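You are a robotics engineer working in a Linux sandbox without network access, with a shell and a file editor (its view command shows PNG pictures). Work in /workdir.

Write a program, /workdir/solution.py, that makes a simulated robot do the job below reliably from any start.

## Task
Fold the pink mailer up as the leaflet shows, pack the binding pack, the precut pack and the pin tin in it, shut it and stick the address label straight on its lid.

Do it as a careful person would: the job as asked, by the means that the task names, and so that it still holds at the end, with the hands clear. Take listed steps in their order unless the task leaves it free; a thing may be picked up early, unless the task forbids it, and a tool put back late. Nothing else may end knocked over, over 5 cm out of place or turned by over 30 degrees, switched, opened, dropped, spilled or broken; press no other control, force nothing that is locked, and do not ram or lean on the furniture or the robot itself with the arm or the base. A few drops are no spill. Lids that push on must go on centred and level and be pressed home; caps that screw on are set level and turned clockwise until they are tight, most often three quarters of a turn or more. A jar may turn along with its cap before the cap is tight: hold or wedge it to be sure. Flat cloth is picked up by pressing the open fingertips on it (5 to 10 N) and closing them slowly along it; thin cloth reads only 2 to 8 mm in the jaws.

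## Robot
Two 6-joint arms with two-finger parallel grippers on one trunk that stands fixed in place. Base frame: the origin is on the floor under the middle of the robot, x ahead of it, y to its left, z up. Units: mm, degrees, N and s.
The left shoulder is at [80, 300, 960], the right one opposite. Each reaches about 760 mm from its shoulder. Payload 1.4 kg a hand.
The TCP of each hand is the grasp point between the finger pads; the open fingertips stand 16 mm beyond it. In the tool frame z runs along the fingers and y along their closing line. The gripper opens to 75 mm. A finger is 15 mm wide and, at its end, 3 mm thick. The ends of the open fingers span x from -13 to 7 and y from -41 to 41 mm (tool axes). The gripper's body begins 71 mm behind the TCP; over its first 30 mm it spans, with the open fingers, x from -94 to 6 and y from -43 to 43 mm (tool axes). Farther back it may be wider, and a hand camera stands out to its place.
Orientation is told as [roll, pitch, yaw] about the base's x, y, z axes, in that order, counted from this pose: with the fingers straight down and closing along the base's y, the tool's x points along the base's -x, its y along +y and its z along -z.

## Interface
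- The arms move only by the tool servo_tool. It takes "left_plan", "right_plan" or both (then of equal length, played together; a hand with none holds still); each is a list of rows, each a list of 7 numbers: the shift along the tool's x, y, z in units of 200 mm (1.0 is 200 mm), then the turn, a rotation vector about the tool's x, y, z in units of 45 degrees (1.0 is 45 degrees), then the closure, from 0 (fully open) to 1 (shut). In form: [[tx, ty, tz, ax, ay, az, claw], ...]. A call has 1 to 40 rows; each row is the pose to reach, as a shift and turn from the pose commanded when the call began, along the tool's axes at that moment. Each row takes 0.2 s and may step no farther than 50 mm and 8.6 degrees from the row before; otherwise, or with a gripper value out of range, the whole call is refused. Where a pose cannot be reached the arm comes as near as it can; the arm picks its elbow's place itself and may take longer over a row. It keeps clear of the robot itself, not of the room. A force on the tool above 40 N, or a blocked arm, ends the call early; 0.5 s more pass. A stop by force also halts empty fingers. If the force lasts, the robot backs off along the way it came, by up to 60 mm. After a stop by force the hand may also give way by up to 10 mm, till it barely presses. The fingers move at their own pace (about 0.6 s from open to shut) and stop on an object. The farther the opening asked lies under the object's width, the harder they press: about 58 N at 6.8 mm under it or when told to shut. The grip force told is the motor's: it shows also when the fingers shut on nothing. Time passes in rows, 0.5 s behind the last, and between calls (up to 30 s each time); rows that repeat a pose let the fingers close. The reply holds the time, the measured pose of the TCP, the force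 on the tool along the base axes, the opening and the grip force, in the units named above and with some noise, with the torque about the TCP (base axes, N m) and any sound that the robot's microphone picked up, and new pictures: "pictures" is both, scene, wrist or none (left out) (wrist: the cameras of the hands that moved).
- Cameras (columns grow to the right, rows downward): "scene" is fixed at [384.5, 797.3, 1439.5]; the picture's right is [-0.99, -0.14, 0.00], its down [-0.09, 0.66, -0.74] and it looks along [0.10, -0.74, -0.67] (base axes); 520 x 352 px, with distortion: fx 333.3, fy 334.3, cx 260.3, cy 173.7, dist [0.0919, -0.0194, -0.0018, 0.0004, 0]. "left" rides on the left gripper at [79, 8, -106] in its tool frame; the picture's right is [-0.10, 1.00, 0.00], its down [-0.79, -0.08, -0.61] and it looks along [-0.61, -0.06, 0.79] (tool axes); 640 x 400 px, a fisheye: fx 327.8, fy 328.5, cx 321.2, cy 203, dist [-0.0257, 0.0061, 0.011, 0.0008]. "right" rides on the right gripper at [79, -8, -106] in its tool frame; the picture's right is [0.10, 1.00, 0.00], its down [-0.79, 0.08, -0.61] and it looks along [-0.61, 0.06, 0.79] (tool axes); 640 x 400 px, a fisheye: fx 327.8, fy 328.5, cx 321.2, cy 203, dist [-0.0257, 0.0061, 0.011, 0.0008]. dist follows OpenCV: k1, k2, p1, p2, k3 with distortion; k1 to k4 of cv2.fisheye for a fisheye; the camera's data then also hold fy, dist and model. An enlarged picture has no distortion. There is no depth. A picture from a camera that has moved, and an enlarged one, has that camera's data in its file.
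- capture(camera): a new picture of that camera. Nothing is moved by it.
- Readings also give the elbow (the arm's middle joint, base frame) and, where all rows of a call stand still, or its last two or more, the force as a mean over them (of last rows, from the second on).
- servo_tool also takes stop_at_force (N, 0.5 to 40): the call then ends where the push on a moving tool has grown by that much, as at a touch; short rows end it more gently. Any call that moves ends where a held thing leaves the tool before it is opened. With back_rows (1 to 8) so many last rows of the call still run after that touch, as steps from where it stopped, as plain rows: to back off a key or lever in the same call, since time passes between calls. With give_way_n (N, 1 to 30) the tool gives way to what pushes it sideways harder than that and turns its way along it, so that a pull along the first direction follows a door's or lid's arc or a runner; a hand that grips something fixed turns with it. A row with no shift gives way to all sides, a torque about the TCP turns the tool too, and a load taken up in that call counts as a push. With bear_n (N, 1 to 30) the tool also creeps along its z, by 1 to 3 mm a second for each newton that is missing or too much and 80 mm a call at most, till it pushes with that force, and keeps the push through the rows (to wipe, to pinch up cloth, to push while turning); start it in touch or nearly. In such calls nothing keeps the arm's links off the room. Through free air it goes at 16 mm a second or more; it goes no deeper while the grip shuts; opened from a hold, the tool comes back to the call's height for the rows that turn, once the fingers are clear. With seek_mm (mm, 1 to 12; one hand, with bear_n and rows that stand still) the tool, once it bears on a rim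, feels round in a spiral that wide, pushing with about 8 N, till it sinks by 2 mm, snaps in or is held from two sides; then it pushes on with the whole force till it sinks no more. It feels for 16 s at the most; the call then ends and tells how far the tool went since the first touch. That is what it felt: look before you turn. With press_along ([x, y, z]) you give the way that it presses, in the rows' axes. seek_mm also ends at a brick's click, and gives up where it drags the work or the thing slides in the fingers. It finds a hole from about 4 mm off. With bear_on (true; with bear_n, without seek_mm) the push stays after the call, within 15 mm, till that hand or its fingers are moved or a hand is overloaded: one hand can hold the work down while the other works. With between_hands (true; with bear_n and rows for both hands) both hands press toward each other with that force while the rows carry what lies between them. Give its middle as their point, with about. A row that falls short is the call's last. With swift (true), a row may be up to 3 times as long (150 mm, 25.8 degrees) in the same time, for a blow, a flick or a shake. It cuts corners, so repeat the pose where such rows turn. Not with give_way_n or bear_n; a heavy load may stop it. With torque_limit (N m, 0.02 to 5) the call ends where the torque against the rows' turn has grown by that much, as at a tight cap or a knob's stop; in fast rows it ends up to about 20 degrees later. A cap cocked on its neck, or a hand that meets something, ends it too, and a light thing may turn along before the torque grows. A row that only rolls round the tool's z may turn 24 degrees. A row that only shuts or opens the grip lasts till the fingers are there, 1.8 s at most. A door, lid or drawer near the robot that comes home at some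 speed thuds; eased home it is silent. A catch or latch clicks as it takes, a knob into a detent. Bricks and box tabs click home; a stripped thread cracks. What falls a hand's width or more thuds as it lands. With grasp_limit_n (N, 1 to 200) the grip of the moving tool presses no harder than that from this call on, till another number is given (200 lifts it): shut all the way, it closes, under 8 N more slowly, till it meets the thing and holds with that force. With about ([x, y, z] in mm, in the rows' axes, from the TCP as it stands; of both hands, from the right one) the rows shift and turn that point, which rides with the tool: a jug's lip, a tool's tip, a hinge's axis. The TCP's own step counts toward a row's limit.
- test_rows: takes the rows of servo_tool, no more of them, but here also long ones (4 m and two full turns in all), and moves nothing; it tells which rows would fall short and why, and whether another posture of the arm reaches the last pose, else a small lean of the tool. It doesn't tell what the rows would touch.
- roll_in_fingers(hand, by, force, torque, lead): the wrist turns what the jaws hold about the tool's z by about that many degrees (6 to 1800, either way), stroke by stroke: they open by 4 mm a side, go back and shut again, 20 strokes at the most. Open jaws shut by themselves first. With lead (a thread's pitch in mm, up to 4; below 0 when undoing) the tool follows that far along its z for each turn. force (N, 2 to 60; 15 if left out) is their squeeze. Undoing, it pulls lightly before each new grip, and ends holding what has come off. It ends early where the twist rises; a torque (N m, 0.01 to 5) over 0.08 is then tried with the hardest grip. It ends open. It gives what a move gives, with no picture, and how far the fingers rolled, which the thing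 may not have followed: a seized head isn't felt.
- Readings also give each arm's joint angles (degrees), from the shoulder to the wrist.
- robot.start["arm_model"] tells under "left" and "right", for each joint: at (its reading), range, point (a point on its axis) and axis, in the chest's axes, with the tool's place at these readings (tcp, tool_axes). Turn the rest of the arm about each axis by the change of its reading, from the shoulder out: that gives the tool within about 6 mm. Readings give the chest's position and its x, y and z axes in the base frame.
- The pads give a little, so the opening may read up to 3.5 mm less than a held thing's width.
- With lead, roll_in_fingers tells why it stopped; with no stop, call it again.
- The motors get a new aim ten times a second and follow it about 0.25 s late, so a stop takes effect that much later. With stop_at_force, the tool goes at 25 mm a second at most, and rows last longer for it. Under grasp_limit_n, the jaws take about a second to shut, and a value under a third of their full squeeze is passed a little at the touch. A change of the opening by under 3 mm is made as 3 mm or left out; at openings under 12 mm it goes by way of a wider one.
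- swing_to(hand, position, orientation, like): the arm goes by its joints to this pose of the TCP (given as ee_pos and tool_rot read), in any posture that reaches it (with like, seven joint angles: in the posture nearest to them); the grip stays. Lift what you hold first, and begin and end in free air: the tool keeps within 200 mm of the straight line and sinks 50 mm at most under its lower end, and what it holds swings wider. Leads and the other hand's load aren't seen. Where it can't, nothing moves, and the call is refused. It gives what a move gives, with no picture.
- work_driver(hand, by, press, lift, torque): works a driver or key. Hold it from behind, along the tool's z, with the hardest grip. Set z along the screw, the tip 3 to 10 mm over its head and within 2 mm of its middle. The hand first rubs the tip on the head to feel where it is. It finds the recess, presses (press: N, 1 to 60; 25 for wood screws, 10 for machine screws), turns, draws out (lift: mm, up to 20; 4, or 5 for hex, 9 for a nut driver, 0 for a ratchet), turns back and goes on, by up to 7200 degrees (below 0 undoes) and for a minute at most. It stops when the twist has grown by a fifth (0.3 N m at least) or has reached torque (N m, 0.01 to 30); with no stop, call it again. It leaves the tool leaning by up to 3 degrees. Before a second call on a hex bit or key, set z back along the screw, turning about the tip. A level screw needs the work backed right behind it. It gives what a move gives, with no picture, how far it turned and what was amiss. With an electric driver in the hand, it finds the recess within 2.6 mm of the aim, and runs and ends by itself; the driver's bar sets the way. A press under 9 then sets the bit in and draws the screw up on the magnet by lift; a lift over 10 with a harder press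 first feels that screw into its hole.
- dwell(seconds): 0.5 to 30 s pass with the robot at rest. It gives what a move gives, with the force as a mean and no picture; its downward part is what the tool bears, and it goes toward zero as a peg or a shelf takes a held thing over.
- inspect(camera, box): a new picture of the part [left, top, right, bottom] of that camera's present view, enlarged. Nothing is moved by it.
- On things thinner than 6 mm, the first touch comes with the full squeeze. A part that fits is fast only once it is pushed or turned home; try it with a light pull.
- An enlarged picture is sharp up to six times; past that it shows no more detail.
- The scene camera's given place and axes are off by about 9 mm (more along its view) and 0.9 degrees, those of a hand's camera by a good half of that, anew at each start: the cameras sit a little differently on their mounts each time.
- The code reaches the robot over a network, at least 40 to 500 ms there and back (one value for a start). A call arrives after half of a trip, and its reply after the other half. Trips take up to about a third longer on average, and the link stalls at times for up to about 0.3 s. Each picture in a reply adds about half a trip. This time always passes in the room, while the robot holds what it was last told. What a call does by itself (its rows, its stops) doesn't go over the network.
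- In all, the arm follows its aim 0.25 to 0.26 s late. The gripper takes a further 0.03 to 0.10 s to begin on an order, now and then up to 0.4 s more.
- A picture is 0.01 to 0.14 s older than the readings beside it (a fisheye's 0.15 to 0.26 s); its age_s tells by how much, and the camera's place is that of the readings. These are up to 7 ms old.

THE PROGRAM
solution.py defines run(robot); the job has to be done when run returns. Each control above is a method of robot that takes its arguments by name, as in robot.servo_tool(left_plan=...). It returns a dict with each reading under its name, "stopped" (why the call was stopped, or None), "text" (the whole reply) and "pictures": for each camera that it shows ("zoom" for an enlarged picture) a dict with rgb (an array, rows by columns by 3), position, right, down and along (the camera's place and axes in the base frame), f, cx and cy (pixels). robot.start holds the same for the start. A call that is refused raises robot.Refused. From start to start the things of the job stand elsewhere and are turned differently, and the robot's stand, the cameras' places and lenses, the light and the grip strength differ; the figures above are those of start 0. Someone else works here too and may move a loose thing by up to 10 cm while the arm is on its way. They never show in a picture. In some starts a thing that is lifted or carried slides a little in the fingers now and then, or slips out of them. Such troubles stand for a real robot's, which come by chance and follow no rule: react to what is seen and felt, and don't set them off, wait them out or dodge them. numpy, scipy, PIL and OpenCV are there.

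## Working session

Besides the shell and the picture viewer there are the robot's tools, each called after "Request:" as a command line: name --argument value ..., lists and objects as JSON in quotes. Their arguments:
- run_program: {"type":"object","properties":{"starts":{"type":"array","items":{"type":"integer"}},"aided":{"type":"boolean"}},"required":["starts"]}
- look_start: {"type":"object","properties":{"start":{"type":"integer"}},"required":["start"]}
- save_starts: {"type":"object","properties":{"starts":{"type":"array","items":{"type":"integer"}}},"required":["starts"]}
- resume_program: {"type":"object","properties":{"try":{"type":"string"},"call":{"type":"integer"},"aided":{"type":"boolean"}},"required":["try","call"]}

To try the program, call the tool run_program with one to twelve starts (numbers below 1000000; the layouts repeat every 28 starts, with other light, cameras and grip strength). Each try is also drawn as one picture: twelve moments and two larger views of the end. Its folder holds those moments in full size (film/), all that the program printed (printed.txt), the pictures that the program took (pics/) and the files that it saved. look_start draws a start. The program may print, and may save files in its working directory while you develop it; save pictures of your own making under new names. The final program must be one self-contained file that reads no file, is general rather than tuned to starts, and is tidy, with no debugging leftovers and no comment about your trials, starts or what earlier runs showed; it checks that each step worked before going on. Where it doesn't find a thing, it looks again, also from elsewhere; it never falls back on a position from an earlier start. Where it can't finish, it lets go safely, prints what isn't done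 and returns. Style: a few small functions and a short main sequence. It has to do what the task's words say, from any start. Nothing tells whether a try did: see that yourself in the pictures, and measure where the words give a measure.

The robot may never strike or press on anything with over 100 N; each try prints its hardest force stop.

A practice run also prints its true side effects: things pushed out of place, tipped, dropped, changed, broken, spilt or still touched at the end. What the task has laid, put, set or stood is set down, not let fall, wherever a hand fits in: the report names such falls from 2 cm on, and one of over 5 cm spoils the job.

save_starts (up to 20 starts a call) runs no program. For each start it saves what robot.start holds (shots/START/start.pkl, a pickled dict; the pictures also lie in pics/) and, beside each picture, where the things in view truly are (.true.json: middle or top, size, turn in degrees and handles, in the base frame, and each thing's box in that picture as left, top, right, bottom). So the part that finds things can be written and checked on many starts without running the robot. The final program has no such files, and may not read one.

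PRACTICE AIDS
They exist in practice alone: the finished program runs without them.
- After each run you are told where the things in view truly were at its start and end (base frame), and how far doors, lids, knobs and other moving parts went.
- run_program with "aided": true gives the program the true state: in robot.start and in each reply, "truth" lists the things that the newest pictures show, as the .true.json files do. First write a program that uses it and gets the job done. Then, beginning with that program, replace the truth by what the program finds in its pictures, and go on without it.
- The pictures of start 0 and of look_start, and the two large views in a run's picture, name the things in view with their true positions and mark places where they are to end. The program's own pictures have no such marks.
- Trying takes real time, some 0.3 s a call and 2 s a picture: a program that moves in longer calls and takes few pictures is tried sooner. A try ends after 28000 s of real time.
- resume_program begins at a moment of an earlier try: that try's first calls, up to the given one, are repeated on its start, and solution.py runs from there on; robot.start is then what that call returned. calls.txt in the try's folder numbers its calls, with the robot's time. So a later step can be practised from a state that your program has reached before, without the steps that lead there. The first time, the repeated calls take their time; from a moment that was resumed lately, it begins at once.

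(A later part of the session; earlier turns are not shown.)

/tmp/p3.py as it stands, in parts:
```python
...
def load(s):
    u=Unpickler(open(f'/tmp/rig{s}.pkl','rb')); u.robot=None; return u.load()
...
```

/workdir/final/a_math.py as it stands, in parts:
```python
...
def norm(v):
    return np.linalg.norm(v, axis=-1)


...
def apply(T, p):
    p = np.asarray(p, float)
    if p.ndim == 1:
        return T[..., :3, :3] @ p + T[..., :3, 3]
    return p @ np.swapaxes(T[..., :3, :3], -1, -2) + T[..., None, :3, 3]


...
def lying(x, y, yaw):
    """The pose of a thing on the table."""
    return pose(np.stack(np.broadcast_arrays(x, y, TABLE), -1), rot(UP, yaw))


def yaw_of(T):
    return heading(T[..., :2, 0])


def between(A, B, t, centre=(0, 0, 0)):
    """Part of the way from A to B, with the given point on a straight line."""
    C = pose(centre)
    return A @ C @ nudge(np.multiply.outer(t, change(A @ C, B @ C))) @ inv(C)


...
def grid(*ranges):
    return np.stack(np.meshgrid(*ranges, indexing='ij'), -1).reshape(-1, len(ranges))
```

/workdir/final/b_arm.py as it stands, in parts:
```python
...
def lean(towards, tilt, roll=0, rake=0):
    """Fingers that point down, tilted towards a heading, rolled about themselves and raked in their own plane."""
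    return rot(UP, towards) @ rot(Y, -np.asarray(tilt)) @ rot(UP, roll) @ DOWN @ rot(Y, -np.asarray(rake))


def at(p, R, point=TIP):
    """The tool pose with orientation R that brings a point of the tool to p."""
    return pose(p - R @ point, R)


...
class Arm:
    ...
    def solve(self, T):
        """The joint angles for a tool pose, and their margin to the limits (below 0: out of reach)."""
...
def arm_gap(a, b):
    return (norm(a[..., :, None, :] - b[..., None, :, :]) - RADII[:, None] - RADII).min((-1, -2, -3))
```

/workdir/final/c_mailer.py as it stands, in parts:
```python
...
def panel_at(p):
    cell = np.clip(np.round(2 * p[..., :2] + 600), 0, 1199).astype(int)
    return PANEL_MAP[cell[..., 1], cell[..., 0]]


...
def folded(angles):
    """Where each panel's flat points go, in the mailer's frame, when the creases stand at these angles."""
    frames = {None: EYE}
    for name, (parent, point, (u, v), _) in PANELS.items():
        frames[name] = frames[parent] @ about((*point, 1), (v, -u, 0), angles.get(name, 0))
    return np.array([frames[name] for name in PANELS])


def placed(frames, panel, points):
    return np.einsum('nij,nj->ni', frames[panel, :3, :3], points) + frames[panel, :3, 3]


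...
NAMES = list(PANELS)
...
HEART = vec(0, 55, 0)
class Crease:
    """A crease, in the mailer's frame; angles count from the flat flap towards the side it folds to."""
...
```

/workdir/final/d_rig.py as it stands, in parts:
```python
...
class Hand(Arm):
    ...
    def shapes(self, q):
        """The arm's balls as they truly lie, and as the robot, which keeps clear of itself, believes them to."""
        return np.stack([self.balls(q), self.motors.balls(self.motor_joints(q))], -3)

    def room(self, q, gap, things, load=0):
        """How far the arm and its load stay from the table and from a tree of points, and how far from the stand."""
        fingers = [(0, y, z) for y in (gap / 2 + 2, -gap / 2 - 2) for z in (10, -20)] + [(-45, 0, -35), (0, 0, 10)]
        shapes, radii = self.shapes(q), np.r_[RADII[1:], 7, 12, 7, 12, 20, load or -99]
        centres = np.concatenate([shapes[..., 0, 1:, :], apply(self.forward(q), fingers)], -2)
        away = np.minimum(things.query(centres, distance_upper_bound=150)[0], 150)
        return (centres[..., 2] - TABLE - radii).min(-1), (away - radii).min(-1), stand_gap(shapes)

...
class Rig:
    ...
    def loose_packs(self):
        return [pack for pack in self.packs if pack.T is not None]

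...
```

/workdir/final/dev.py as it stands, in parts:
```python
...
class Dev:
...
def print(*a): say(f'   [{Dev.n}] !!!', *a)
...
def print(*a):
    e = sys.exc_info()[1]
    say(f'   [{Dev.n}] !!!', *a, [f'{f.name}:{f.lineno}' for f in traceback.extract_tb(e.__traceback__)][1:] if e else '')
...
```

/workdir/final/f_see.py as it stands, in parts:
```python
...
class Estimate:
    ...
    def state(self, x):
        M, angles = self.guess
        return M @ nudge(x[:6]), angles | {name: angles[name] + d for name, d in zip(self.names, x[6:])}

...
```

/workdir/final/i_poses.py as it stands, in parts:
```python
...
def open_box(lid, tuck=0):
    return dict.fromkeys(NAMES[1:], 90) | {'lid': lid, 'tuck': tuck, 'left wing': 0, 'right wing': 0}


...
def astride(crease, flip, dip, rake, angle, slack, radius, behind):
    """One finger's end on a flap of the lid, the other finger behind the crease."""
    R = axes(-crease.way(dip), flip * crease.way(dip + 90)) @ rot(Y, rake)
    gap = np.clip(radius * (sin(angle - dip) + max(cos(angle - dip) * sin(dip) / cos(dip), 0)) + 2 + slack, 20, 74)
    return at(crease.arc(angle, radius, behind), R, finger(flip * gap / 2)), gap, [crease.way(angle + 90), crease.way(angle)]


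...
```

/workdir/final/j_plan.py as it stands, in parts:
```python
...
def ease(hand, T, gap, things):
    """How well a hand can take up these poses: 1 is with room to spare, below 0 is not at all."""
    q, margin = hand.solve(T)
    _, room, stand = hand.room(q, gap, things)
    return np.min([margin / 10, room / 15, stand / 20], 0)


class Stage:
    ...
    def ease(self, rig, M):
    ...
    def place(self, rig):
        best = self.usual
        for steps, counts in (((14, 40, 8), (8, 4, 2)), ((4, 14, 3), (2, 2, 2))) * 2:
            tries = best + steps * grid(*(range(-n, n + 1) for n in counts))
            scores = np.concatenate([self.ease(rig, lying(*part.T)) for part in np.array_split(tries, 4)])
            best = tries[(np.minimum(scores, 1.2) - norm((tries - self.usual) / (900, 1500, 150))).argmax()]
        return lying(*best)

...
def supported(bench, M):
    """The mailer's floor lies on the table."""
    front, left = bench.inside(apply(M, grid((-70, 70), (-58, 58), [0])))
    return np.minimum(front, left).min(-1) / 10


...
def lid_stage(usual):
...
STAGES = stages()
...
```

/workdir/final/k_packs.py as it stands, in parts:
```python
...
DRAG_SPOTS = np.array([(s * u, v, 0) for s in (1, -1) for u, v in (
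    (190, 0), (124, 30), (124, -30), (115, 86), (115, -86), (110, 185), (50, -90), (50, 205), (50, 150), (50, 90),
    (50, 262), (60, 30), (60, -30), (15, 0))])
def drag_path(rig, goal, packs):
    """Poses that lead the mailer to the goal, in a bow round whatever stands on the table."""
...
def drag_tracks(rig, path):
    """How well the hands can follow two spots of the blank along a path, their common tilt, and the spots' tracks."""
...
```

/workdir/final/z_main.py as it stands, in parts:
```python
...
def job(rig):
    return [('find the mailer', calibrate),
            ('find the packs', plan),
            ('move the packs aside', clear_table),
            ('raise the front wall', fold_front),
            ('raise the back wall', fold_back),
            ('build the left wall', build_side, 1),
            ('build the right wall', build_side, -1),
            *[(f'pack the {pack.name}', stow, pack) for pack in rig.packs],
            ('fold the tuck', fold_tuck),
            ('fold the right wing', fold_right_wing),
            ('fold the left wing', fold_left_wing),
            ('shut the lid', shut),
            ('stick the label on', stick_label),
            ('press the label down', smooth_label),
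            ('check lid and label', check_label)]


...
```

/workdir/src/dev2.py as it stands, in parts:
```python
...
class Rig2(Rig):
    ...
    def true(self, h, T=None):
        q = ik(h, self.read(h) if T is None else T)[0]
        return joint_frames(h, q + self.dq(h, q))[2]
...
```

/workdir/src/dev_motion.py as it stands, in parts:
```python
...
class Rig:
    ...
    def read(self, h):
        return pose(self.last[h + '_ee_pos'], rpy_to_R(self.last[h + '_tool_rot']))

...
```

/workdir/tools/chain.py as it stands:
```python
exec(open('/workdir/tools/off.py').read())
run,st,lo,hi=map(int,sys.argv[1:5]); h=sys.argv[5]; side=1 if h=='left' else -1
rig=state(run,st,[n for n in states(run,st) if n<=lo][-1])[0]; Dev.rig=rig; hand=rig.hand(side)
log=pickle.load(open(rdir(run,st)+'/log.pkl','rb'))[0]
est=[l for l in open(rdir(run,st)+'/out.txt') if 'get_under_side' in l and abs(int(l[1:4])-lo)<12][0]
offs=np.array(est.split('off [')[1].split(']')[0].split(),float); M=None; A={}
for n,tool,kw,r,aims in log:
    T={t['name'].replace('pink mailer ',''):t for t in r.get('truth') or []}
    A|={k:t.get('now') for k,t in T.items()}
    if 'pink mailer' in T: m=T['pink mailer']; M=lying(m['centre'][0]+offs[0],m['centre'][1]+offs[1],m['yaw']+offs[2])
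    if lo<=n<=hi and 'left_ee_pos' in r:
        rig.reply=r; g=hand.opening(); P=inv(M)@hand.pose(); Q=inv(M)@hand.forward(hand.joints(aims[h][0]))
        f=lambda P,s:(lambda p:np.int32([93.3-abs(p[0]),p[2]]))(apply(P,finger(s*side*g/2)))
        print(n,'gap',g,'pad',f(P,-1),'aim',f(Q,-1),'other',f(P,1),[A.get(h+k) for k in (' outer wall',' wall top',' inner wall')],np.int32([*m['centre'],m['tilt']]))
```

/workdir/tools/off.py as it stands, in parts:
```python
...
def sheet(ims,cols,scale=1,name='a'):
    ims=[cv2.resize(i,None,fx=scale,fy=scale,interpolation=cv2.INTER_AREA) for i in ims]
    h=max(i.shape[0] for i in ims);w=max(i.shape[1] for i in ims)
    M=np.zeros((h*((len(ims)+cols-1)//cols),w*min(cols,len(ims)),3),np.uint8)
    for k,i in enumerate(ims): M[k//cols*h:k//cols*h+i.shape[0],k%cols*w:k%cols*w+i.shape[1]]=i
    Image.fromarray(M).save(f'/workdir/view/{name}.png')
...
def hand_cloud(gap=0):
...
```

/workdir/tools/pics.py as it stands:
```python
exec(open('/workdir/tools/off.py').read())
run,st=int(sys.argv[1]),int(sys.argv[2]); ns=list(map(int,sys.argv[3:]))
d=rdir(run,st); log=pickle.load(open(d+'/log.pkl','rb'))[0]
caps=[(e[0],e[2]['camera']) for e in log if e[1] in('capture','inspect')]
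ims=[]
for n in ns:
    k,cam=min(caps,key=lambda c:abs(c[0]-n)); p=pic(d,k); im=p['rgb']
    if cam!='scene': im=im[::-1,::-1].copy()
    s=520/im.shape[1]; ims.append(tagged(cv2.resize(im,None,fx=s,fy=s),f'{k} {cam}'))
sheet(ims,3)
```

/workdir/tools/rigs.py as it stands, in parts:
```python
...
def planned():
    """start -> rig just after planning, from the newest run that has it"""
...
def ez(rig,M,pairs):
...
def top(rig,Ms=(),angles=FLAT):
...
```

```bash
cd /workdir && python3 - <<'E'
exec(open('/workdir/tools/rigs.py').read())
rig=state(68,9,198)[0]; Dev.rig=rig
goal=rig.places['front']; path = drag_path(rig, goal, rig.loose_packs())
way = np.r_[0, norm(np.diff(apply(path, DRAG_SPOTS[[1, 16]]), axis=0)).max(1).cumsum()]
for length in np.minimum(way[-1], (200, 130, 70)):
    part = path[abs(way - np.linspace(0, length, int(length / 30) + 2)[:, None]).argmin(1)]
    worth,tilt,tr = drag_tracks(rig, np.array([*part[:-1], between(part[0], part[-1], 1.1, HEART)]))
    sh=[h.shapes(h.solve(at(tr[h],lean(-25*h.side,tilt)))[0]) for h in rig.hands]
    print(length,worth,tilt,[np.int32(t[[0,-1],:2]).tolist() for t in tr.values()],arm_gap(*sh))
R=planned()
for st,r in R.items():
    Dev.rig=r; print(st,r.bench.edge,[(k,np.int32([*M[:2,3],yaw_of(M)]).tolist(),round(float(STAGES[k].ease(r,M)),1)) for k,M in r.places.items() if k in('lid','back')])
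r=R[9];M=r.places['lid']; print(ez(r,M,STAGES['lid'].pairs)); print(supported(r.bench,M), r.bench.room(apply(M,STAGES['lid'].outline)).min())
sheet([top(r,[M],open_box(-42)),top(R[19],[R[19].places['back']])],2,1.3)
E
```

```text
200.0 1.05 -3 [[[383, 83], [291, 75]], [[280, -68], [386, -82]]] [ -1.13  -0.23  -0.44 -10.13 -19.36  -9.16   6.01  10.24]
130.0 1.05 -3 [[[396, 147], [285, 146]], [[280, -68], [326, -95]]] [53.28 56.29 58.21 53.38 50.46 56.26]
70.0 1.05 -3 [[[396, 147], [326, 152]], [[280, -68], [297, -90]]] [53.28 56.29 61.54 51.89]
1 [201.    -0.01] [('back', [351, -4, -67], 1.2), ('lid', [421, -14, -74], 0.9)]
2 [299.    -0.01] [('back', [405, 10, -62], 1.6), ('lid', [433, -40, -77], 0.7)]
4 [304.     0.01] [('back', [405, 10, -62], 1.5), ('lid', [429, -40, -77], 1.0)]
6 [295.     0.03] [('back', [405, 10, -62], 1.2), ('lid', [415, -26, -74], 0.9)]
9 [185.    -0.02] [('back', [335, 10, -70], 1.0), ('lid', [373, -80, -80], -0.0)]
13 [310.   0.] [('back', [407, 10, -62], 1.3), ('lid', [425, -26, -77], 1.1)]
14 [254.    -0.04] [('back', [403, 24, -62], 1.4), ('lid', [411, -66, -82], 0.7)]
16 [247.   0.] [('back', [405, 10, -62], 1.4), ('lid', [419, -26, -77], 0.9)]
19 [312.    -0.01] [('back', [415, 130, -49], 1.3), ('lid', [417, -40, -77], 0.9)]
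20 [251.    -0.03] [('back', [405, 10, -62], 1.2), ('lid', [405, 12, -72], 0.5)]
23 [263.     0.01] [('back', [405, 10, -62], 1.4), ('lid', [417, -14, -74], 0.9)]
25 [346.   0.] [('back', [447, 36, -57], 1.1), ('lid', [429, -40, -77], 0.8)]
r60/75 | r55/99 | l27/99 | l17/99 | l37/99 | l26/99 | l15/99 | l18/99 r23/99 g189 | l18/99 r30/99 g118 | l18/99 r43/99 g72 | l30/99 r8/99/t7 g233 | l30/99 r11/99/t9 g193 | l30/99 r12/99/t1 g116 | l30/99 r28/99 g179 | l25/99 r28/99 g144 | l24/99 r28/99 g73 | r31/99 | l51/99 r24/4 g48 | l51/99 r22/-1 g70 | l51/99 r7/14 g48 | l51/99 r4/2 g68
11.827936067215237 1.2993325089553056
```

View /workdir/view/a.png

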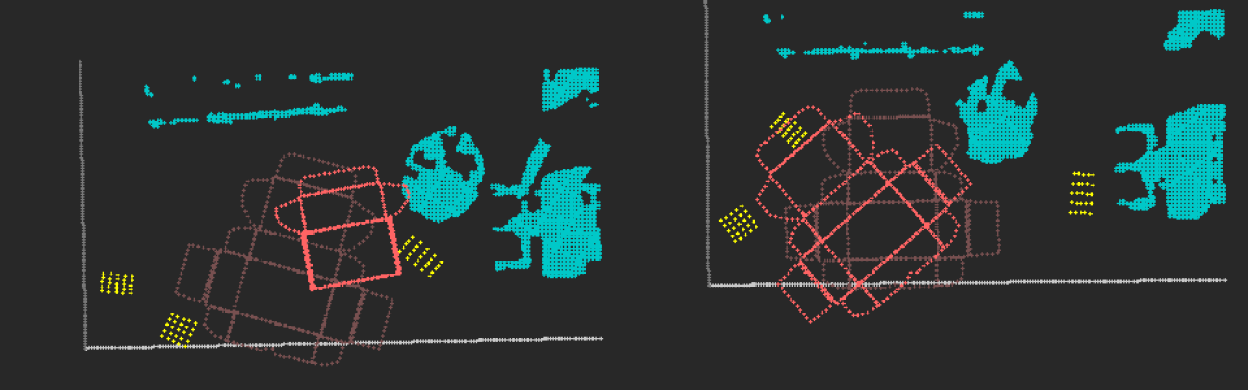

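```bash
cd /workdir && python3 - <<'E'
exec(open('/workdir/tools/rigs.py').read())
R=planned()
for st,ps in ((9,((425,60,-72),(425,100,-66),(410,30,-70),(430,60,-60))),(20,((405,12,-72),(420,50,-68)))):
  r=R[st]; Dev.rig=r; S_=STAGES['lid']
  for p in ps:
    M=lying(*p); print(st,p,round(float(S_.ease(r,M)),2),ez(r,M,S_.pairs),r.bench.room(apply(M,S_.outline)).min().round())
import json
for s in range(28):
    try:
        t=json.load(open(glob.glob(f'/workdir/shots/{s}/pics/*scene.true.json')[0]))
        t=t if isinstance(t,list) else t.get('things',t)
        print(s,[(x['name'][:5],np.int32([*x['centre'][:2],x['yaw']]).tolist()) for x in t if 'feeder' in x['name']],end='; ')
    except Exception as e: print(s,e)
E
```

```text
9 (425, 60, -72) -1.22 r28/99 | r17/99 | l53/99 | l42/99 | l59/99 | l41/99 | l7/99 | l24/99 r-1/99 g197 | l24/99 r-3/97 g128 | l24/99 r14/99 g79 | l17/99 r11/97/t-15 g233 | l17/99 r13/99/t-5 g193 | l17/99 r18/99 g119 | l20/99 r40/99 g183 | l26/99 r40/99 g148 | l29/99 r40/99 g77 | r-12/94 | l47/99 r51/45 g47 | l47/99 r49/26 g68 | l47/99 r9/54 g47 | l47/99 r7/45 g68 50.0
9 (425, 100, -66) -2.62 r14/90 | r4/96 | l64/99 | l52/99 | l63/99 | l43/99 | l7/99 | l23/99 r-17/92 g195 | l23/99 r-18/92 g127 | l23/99 r-2/87 g82 | l17/99 r-3/62/t9 g233 | l17/99 r9/85 g193 | l17/99 r17/99 g119 | l19/99 r39/99 g183 | l25/99 r39/99 g150 | l26/99 r39/99 g79 | r-26/92 | l47/99 r51/47 g46 | l47/99 r53/29 g67 | l47/99 r12/59 g46 | l47/99 r11/49 g67 49.0
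9 (410, 30, -70) -1.04 r44/99 | r33/99 | l51/99 | l40/99 | l60/99 | l41/99 | l10/99 | l18/99 r7/99 g195 | l18/99 r8/99 g125 | l18/99 r25/99 g77 | l23/99 r9/89/t-14 g233 | l23/99 r11/99/t-16 g193 | l23/99 r15/99 g119 | l26/99 r39/99 g183 | l29/99 r39/99 g148 | l22/99 r39/99 g76 | r-0/99 | l49/99 r44/32 g47 | l49/99 r41/15 g68 | l49/99 r12/45 g46 | l49/99 r10/39 g67 71.0
9 (430, 60, -60) -3.85 r27/99 | r16/99 | l52/99 | l41/99 | l61/99 | l42/99 | l13/99 | l10/95 r-21/92 g188 | l10/95 r-14/93 g120 | l10/95 r2/97 g80 | l25/99 r-39/59/t-11 g212 | l25/99 r-23/58/t9 g181 | l25/99 r8/85 g119 | l20/98 r33/99 g183 | l21/98 r33/99 g150 | l17/99 r33/99 g79 | r-20/93 | l52/99 r44/46 g44 | l52/99 r41/39 g65 | l52/99 r21/66 g44 | l52/99 r20/53 g65 41.0
20 (405, 12, -72) 0.55 r52/99 | r40/99 | l48/99 | l37/99 | l57/99 | l38/99 | l8/99 | l20/99 r11/99 g203 | l20/99 r16/99 g131 | l20/99 r33/99 g88 | l22/99 r14/97/t8 g233 | l22/99 r14/99 g193 | l22/99 r18/99 g119 | l25/99 r42/99 g182 | l28/99 r42/99 g149 | l24/99 r42/99 g77 | r7/99 | l47/99 r41/27 g40 | l47/99 r37/11 g62 | l47/99 r8/42 g37 | l47/99 r6/33 g59 100.0
20 (420, 50, -68) -0.93 r34/99 | r23/99 | l53/99 | l42/99 | l59/99 | l40/99 | l7/99 | l21/99 r-6/99 g203 | l21/99 r-2/99 g133 | l21/99 r15/99 g88 | l20/99 r-0/76 g233 | l20/99 r15/93 g193 | l20/99 r18/99 g119 | l22/99 r41/99 g183 | l28/99 r41/99 g149 | l25/99 r41/99 g77 | r-9/96 | l47/99 r48/42 g41 | l47/99 r44/24 g63 | l47/99 r10/52 g37 | l47/99 r9/43 g59 100.0
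0 []; 1 []; 2 []; 3 []; 4 []; 5 []; 6 [('label', [615, -396, -53])]; 7 []; 8 []; 9 []; 10 []; 11 []; 12 []; 13 []; 14 []; 15 []; 16 []; 17 []; 18 []; 19 []; 20 [('label', [499, -412, -64])]; 21 []; 22 []; 23 []; 24 []; 25 []; 26 []; 27 []; 
```

```bash
cd /workdir && python3 - <<'E'
import json,glob,numpy as np
for s in range(28):
    d={}
    for f in glob.glob(f'/workdir/shots/{s}/pics/*.true.json'):
        t=json.load(open(f)); t=t if isinstance(t,list) else t.get('things',t)
        for x in t:
            if 'label' in x['name'] or 'leaflet' in x['name']: d[x['name'][:7]]=np.int32([*(x.get('centre') or x.get('top'))[:2],x.get('yaw',0)]).tolist()
    print(s,d)
E
python3 tools/pics.py 68 9 110 114 118 122 127 131 135
```

```text
0 {'address': [585, -149, -86]}
1 {'address': [484, -406, -124]}
2 {'address': [644, -234, -81]}
3 {'address': [609, -232, -79]}
4 {'address': [694, -376, -89]}
5 {'address': [668, -369, -89]}
6 {'address': [584, -418, -53], 'label f': [615, -396, -53]}
7 {'address': [594, -274, -126]}
8 {'address': [612, -223, -60]}
9 {'address': [502, -260, -116]}
10 {'address': [492, -374, -116]}
11 {'address': [600, -227, -83]}
12 {'address': [552, -227, -129]}
13 {'address': [631, -138, -84]}
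14 {'address': [523, -287, -94]}
15 {'address': [687, -320, -77]}
16 {'address': [592, -363, -122]}
17 {'address': [702, -219, -57]}
18 {'address': [615, -317, -85]}
19 {'address': [595, -123, -109]}
20 {'address': [465, -429, -64], 'label f': [499, -412, -64]}
21 {'address': [601, -290, -66]}
22 {'address': [641, -188, -118]}
23 {'address': [494, -436, -64]}
24 {'address': [575, -387, -123]}
25 {'address': [703, -185, -96]}
26 {'address': [511, -244, -81]}
27 {'address': [595, -379, -84]}
```

View /workdir/view/a.png

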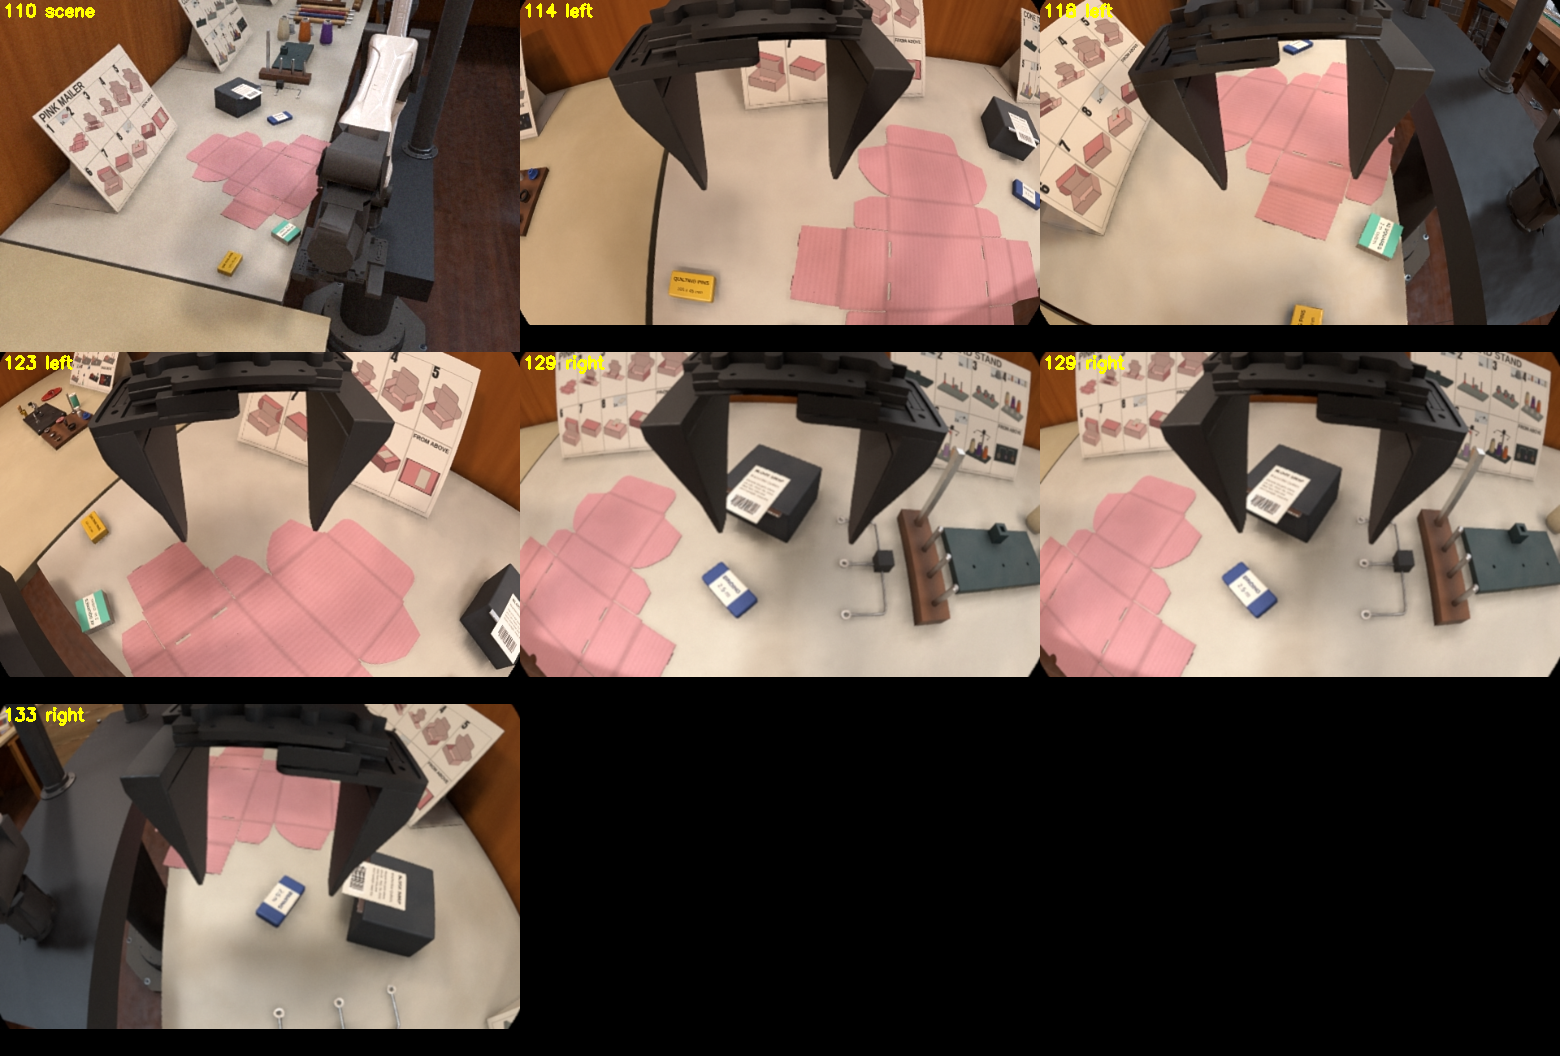

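```bash
cd /workdir && cat > /tmp/q1.py <<'E'
exec(open('/workdir/tools/rigs.py').read())
R=planned()
def mk(rk,dip):
    def flap_stop(name, angles, angle, slack=26):
        along, *attitude = {'tuck': (25, 1, -5, -27), 'right wing': (174, 1, dip, rk), 'left wing': (174, -1, 18, 12)}[name]
        return astride(Crease(name, along, angles), *attitude, angle, slack, 42, np.interp(angle, (0, 90), (6, 1)))
    return flap_stop
for rk,dip in ((12,18),(-5,18),(25,18),(35,18),(25,30)):
    S.flap_stop=mk(rk,dip); st_=S.lid_stage((425,-40,-77))
    print(rk,dip)
    for st in (9,14,20,4):
        r=R[st]; Dev.rig=r; M=st_.place(r); print('  ',st,np.int32([*M[:2,3],yaw_of(M)]),round(float(st_.ease(r,M)),2),ez(r,M,st_.pairs[10:13]+st_.pairs[16:]).replace('/99',''))
T=S.flap_stop('right wing',open_box(-8,70),0)[0]; print(T)
E
python3 /tmp/q1.py
```

```text
12 18
   9 [373 -80 -80] -0.04 l30 r8/t7 g233 | l30 r11/t9 g193 | l30 r12/t1 g116 | r31 | l51 r24/4 g48 | l51 r22/-1 g70 | l51 r7/14 g48 | l51 r4/2 g68
   14 [411 -66 -82] 0.69 l24 r10 g233 | l24 r9/t14 g193 | l24 r13/t14 g119 | r23 | l43 r32/33 g35 | l43 r30/15 g57 | l43 r9/39 g40 | l43 r7/25 g62
   20 [405  12 -72] 0.55 l22 r14/97/t8 g233 | l22 r14 g193 | l22 r18 g119 | r7 | l47 r41/27 g40 | l47 r37/11 g62 | l47 r8/42 g37 | l47 r6/33 g59
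   4 [429 -40 -77] 1.02 l26 r10/90 g233 | l26 r10 g193 | l26 r13 g119 | r12 | l47 r35/46 g48 | l47 r32/29 g70 | l47 r12/46 g48 | l47 r11/39 g70
-5 18
   9 [367  94 -71] -0.43 l13 r-4/93/t-2 g233 | l13 r2/96 g193 | l13 r4 g120 | r-4/96 | l46 r45/2 g48 | l46 r43/-1 g70 | l46 r1/18 g48 | l46 r-1/-1 g69
   14 [383  80 -74] -0.18 l14 r-1/95/t11 g233 | l14 r5/98 g193 | l14 r8 g120 | r-2 | l46 r46/10 g35 | l46 r44/-0 g57 | l46 r2/29 g40 | l46 r-0/12 g62
   20 [441  14 -82] -0.24 l12 r-2/92/t15 g233 | l12 r5/97 g193 | l12 r8 g120 | r-2 | l42 r43/59 g42 | l42 r41/40 g64 | l42 r0/57 g39 | l42 r-2/48 g61
   4 [453   0 -85] -0.19 l14 r-2/93 g233 | l14 r5/97 g193 | l14 r6 g120 | r-2 | l32 r45/66 g48 | l32 r44/52 g70 | l32 r2/62 g48 | l32 r-1/52 g70
25 18
   9 [417 -26 -74] 0.63 l27 r7/94 g230 | l27 r19/t9 g192 | l27 r25/t10 g116 | r12 | l50 r36/37 g47 | l50 r32/19 g68 | l50 r13/43 g46 | l50 r12/37 g67
   14 [417 -54 -80] 0.88 l25 r17 g230 | l25 r22/t14 g192 | l25 r24/t17 g119 | r21 | l46 r34/37 g35 | l46 r31/19 g58 | l46 r11/41 g40 | l46 r9/32 g62
   20 [413 -26 -74] 0.81 l25 r8/97 g230 | l25 r21/t17 g192 | l25 r28 g119 | r14 | l48 r35/34 g40 | l48 r31/16 g62 | l48 r10/41 g37 | l48 r8/36 g59
   4 [425 -40 -77] 1.01 l26 r10/98 g230 | l26 r22 g192 | l26 r25 g119 | r13 | l49 r35/44 g48 | l49 r31/25 g70 | l49 r12/44 g48 | l49 r10/38 g70
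35 18
   9 [415 -40 -77] 0.87 l26 r10 g225 | l26 r22 g190 | l26 r35 g114 | r17 | l50 r35/35 g48 | l50 r31/17 g69 | l50 r11/41 g47 | l50 r10/34 g67
   14 [419 -26 -77] 0.97 l24 r10 g226 | l24 r21 g191 | l24 r34 g118 | r14 | l49 r38/39 g36 | l49 r34/21 g58 | l49 r12/43 g41 | l49 r10/38 g62
   20 [411 -54 -77] 0.72 l25 r8 g226 | l25 r23 g191 | l25 r38 g118 | r21 | l48 r31/32 g40 | l48 r27/14 g62 | l48 r9/39 g37 | l48 r8/31 g59
   4 [415 -40 -77] 0.87 l26 r10 g226 | l26 r22 g191 | l26 r35 g118 | r17 | l49 r34/35 g48 | l49 r30/17 g70 | l49 r11/41 g48 | l49 r9/34 g70
25 30
   9 [417 -40 -77] 0.93 l26 r27 g226 | l26 r28/t14 g193 | l26 r33/t14 g121 | r16 | l49 r35/37 g48 | l49 r32/19 g69 | l49 r12/42 g47 | l49 r10/36 g67
   14 [421 -54 -77] 1.02 l28 r25 g227 | l28 r26/t18 g194 | l28 r30 g125 | r19 | l48 r32/41 g36 | l48 r28/22 g58 | l48 r15/42 g41 | l48 r13/36 g63
   20 [435 -40 -77] 0.87 l23 r30 g227 | l23 r32/t18 g194 | l23 r36 g125 | r10 | l45 r37/48 g41 | l45 r33/34 g63 | l45 r10/49 g38 | l45 r9/40 g60
   4 [421 -40 -74] 1.13 l29 r26 g227 | l29 r27 g194 | l29 r31 g125 | r14 | l51 r32/41 g48 | l51 r28/23 g70 | l51 r14/43 g48 | l51 r13/36 g70
[[  0.37  -0.5   -0.78 147.76]
 [ -0.34  -0.86   0.39  77.21]
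 [ -0.87   0.12  -0.48 122.99]
 [  0.     0.     0.     1.  ]]
```

```bash
cd /workdir && cat > /tmp/q2.py <<'E'
exec(open('/workdir/tools/rigs.py').read())
R=planned()
def mk(rk,dip,al,flip=1):
    def flap_stop(name, angles, angle, slack=26):
        along, *attitude = {'tuck': (25, 1, -5, -27), 'right wing': (al, flip, dip, rk), 'left wing': (174, -1, 18, 12)}[name]
        return astride(Crease(name, along, angles), *attitude, angle, slack, 42, np.interp(angle, (0, 90), (6, 1)))
    return flap_stop
A=open_box(-8,70); fine=grid(np.arange(-216,217,3),np.arange(-114,292,3),[1]); pn=panel_at(fine)
def tree(names): k=np.isin(pn,[NAMES.index(n) for n in names]); return cKDTree(placed(folded(A),pn[k],fine[k]))
tt=tree(['tuck']); tw=tree(['right outer','right top','back','front'])
for rk,dip,al,flip in ((12,18,174,1),(18,18,174,1),(18,24,174,1),(24,18,166,1),(20,22,166,1),(24,24,166,1),(12,30,174,1),(16,28,168,1),(-20,18,174,-1)):
    f=S.flap_stop=mk(rk,dip,al,flip); cl=[]
    for a,sl in ((0,26),(60,26),(100,26),(130,10),(152,0),(165,0)):
        T,g,_=f('right wing',A,a,sl); P=apply(T,hand_cloud(g)); cl.append((int(tt.query(P)[0].min()),int(tw.query(P)[0].min())))
    st_=S.lid_stage((425,-40,-77)); out=[]
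    for st in (9,14,20):
        r=R[st]; Dev.rig=r; M=st_.place(r); out.append((np.int32([*M[:2,3],yaw_of(M)]).tolist(),round(float(st_.ease(r,M)),2)))
    print(rk,dip,al,flip,cl,out)
E
python3 /tmp/q2.py
```

```text
12 18 174 1 [(66, 59), (60, 54), (39, 53), (21, 50), (9, 49), (4, 49)] [([373, -80, -80], -0.04), ([411, -66, -82], 0.69), ([405, 12, -72], 0.55)]
18 18 174 1 [(63, 60), (56, 55), (33, 53), (13, 50), (2, 49), (1, 49)] [([373, 66, -72], -0.04), ([415, -66, -82], 0.73), ([409, 0, -71], 0.63)]
18 24 174 1 [(62, 59), (54, 54), (33, 53), (13, 50), (1, 49), (0, 49)] [([385, -66, -80], 0.02), ([415, -66, -80], 0.79), ([411, 0, -72], 0.76)]
24 18 166 1 [(61, 54), (52, 48), (26, 46), (4, 43), (1, 41), (0, 41)] [([389, -80, -74], 0.09), ([415, -66, -82], 0.73), ([421, -14, -74], 0.8)]
20 22 166 1 [(64, 53), (56, 47), (32, 46), (10, 42), (2, 41), (1, 42)] [([385, -66, -80], 0.02), ([415, -66, -80], 0.79), ([411, 0, -72], 0.76)]
24 24 166 1 [(60, 54), (50, 47), (26, 46), (5, 42), (0, 41), (0, 42)] [([421, -68, -80], 0.16), ([415, -52, -80], 0.83), ([419, -26, -74], 0.9)]
12 30 174 1 [(64, 59), (59, 54), (40, 53), (22, 49), (7, 49), (1, 49)] [([385, -40, -80], 0.02), ([415, -52, -80], 0.83), ([411, 0, -72], 0.76)]
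16 28 168 1 [(65, 54), (58, 49), (38, 48), (16, 44), (2, 43), (1, 44)] [([385, -40, -80], 0.02), ([415, -52, -80], 0.83), ([411, 0, -72], 0.76)]
-20 18 174 -1 [(70, 60), (68, 55), (63, 44), (50, 36), (43, 29), (41, 25)] [([385, 40, -64], 0.08), ([397, -94, -85], 0.31), ([405, -28, -72], 0.55)]
```

```bash
cd /workdir && python3 tools/chain.py 68 20 447 472 left | tail -12; python3 tools/chain.py 68 20 543 566 right | tail -7; python3 tools/chain.py 68 13 470 493 left | tail -7; python3 tools/chain.py 68 23 459 484 left | tail -20
```

```text
459 gap 54.8 pad [43 35] aim [35 29] other [-11  30] [88.4, 82.8, 47.7] [455  41 741   0]
460 gap 46.8 pad [37 29] aim [30 22] other [-8 25] [88.6, 83.4, 57.2] [455  41 741   0]
461 gap 39.8 pad [32 21] aim [26 16] other [-6 18] [88.8, 85.2, 65.0] [455  41 741   0]
462 gap 32.8 pad [27 16] aim [21 12] other [-5 14] [89.0, 87.4, 70.3] [455  41 741   0]
463 gap 25.8 pad [23 14] aim [14  8] other [-2 13] [89.1, 88.6, 73.4] [455  41 741   0]
465 gap 5.8 pad [ 7 15] aim [ 8 15] other [ 1 15] [89.8, 73.3, 106.9] [455  41 741   0]
466 gap 6.2 pad [ 7 13] aim [-6 -6] other [ 1 13] [89.7, 76.0, 104.3] [455  41 741   0]
467 gap 6.4 pad [ 7 11] aim [-14 -15] other [ 1 10] [89.6, 84.4, 96.0] [455  41 741   0]
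468 gap 6.2 pad [6 1] aim [-20 -21] other [0 1] [89.6, 86.2, 94.2] [455  41 741   0]
469 gap 6.2 pad [6 0] aim [-31 -31] other [0 0] [89.6, 86.3, 94.1] [455  41 741   0]
470 gap 22.4 pad [14  7] aim [16 11] other [-8  7] [89.6, 84.3, 95.0] [455  41 741   0]
471 gap 22.4 pad [15 87] aim [16 91] other [-6 87] [89.6, 84.3, 95.0] [455  41 741   0]
558 gap 33.2 pad [26 18] aim [17 10] other [-6 16] [90.3, 102.6, 52.0] [451   7 741   0]
559 gap 26.4 pad [20 13] aim [8 5] other [-5 12] [90.3, 103.0, 59.5] [451   7 741   0]
561 gap 5.8 pad [ 6 15] aim [ 5 15] other [ 0 15] [89.8, 72.6, 107.6] [451   7 741   0]
562 gap 6.2 pad [ 6 13] aim [-11  -9] other [ 0 13] [89.6, 83.3, 97.1] [451   7 741   0]
563 gap 6.4 pad [5 4] aim [-19 -20] other [0 4] [89.6, 88.3, 92.2] [451   7 741   0]
564 gap 22.4 pad [13  8] aim [13 11] other [-9  8] [89.6, 88.3, 92.1] [451   7 741   0]
565 gap 22.4 pad [12 86] aim [13 91] other [-9 86] [89.6, 88.3, 92.1] [451   7 741   0]
485 gap 33.2 pad [26 15] aim [20 10] other [-6 14] [89.0, 91.5, 65.3] [446  52 741   0]
486 gap 26.2 pad [20 13] aim [12  7] other [-5 12] [89.2, 92.2, 70.6] [446  52 741   0]
488 gap 5.7 pad [ 5 14] aim [ 5 15] other [ 0 14] [89.8, 71.7, 108.5] [447  52 741   0]
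489 gap 6.3 pad [ 4 12] aim [-8 -6] other [-1 12] [89.7, 79.0, 101.3] [446  52 741   0]
490 gap 6.4 pad [5 6] aim [-16 -16] other [-1  6] [89.6, 87.9, 92.5] [446  52 741   0]
491 gap 22.4 pad [14  6] aim [14 11] other [-8  7] [89.6, 87.5, 92.5] [446  52 741   0]
492 gap 22.4 pad [14 88] aim [14 91] other [-7 88] [89.6, 87.3, 92.5] [447  52 741   0]
463 gap 10.3 pad [21 90] aim [25 91] other [13 84] [90.4, 21.9, 13.5] [442  61 741   0]
464 gap 22.1 pad [29 89] aim [32 86] other [11 76] [90.4, 33.3, 13.8] [442  61 741   0]
465 gap 34.1 pad [38 84] aim [36 76] other [ 8 68] [90.4, 46.4, 13.8] [442  61 741   0]
466 gap 45.6 pad [42 76] aim [35 66] other [ 0 58] [89.5, 61.7, 13.1] [442  61 741   0]
467 gap 58.3 pad [44 67] aim [34 57] other [-11  51] [89.3, 64.3, 23.2] [442  61 741   0]
468 gap 58.3 pad [43 59] aim [34 49] other [-13  46] [89.4, 59.2, 40.9] [442  61 741   0]
469 gap 55.2 pad [40 51] aim [34 41] other [-13  42] [89.0, 53.5, 60.4] [442  61 741   0]
470 gap 55.4 pad [41 42] aim [34 33] other [-13  35] [89.5, 51.2, 73.1] [442  61 741   0]
471 gap 55.2 pad [40 35] aim [32 26] other [-14  30] [88.8, 49.5, 83.0] [442  61 741   0]
472 gap 47.5 pad [37 30] aim [28 19] other [-10  26] [88.9, 47.1, 92.4] [442  61 741   0]
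473 gap 40.6 pad [34 24] aim [22 12] other [-6 21] [89.1, 45.4, 99.9] [442  61 741   0]
474 gap 33.6 pad [30 19] aim [13  5] other [-3 17] [89.3, 44.8, 106.8] [442  61 741   0]
475 gap 25.9 pad [24 17] aim [1 0] other [-1 15] [89.5, 45.4, 111.6] [442  61 741   0]
477 gap 5.5 pad [ 7 16] aim [ 7 15] other [ 1 16] [90.1, 56.9, 122.7] [442  62 742   1]
478 gap 6.2 pad [ 6 13] aim [-6 -6] other [ 0 13] [90.2, 59.5, 120.2] [441  62 741   0]
479 gap 6.2 pad [5 5] aim [-15 -15] other [0 5] [90.2, 59.2, 120.5] [441  62 741   0]
480 gap 6.2 pad [5 1] aim [-21 -21] other [0 1] [90.2, 59.4, 120.4] [441  62 741   0]
481 gap 6.2 pad [5 0] aim [-32 -31] other [0 0] [90.2, 59.5, 120.3] [441  62 741   0]
482 gap 22.3 pad [16  7] aim [16 11] other [-5  6] [89.8, 53.2, 117.3] [441  62 741   0]
483 gap 22.3 pad [16 88] aim [16 91] other [-6 88] [51.4, 32.5, 70.7] [441  62 741   0]
```

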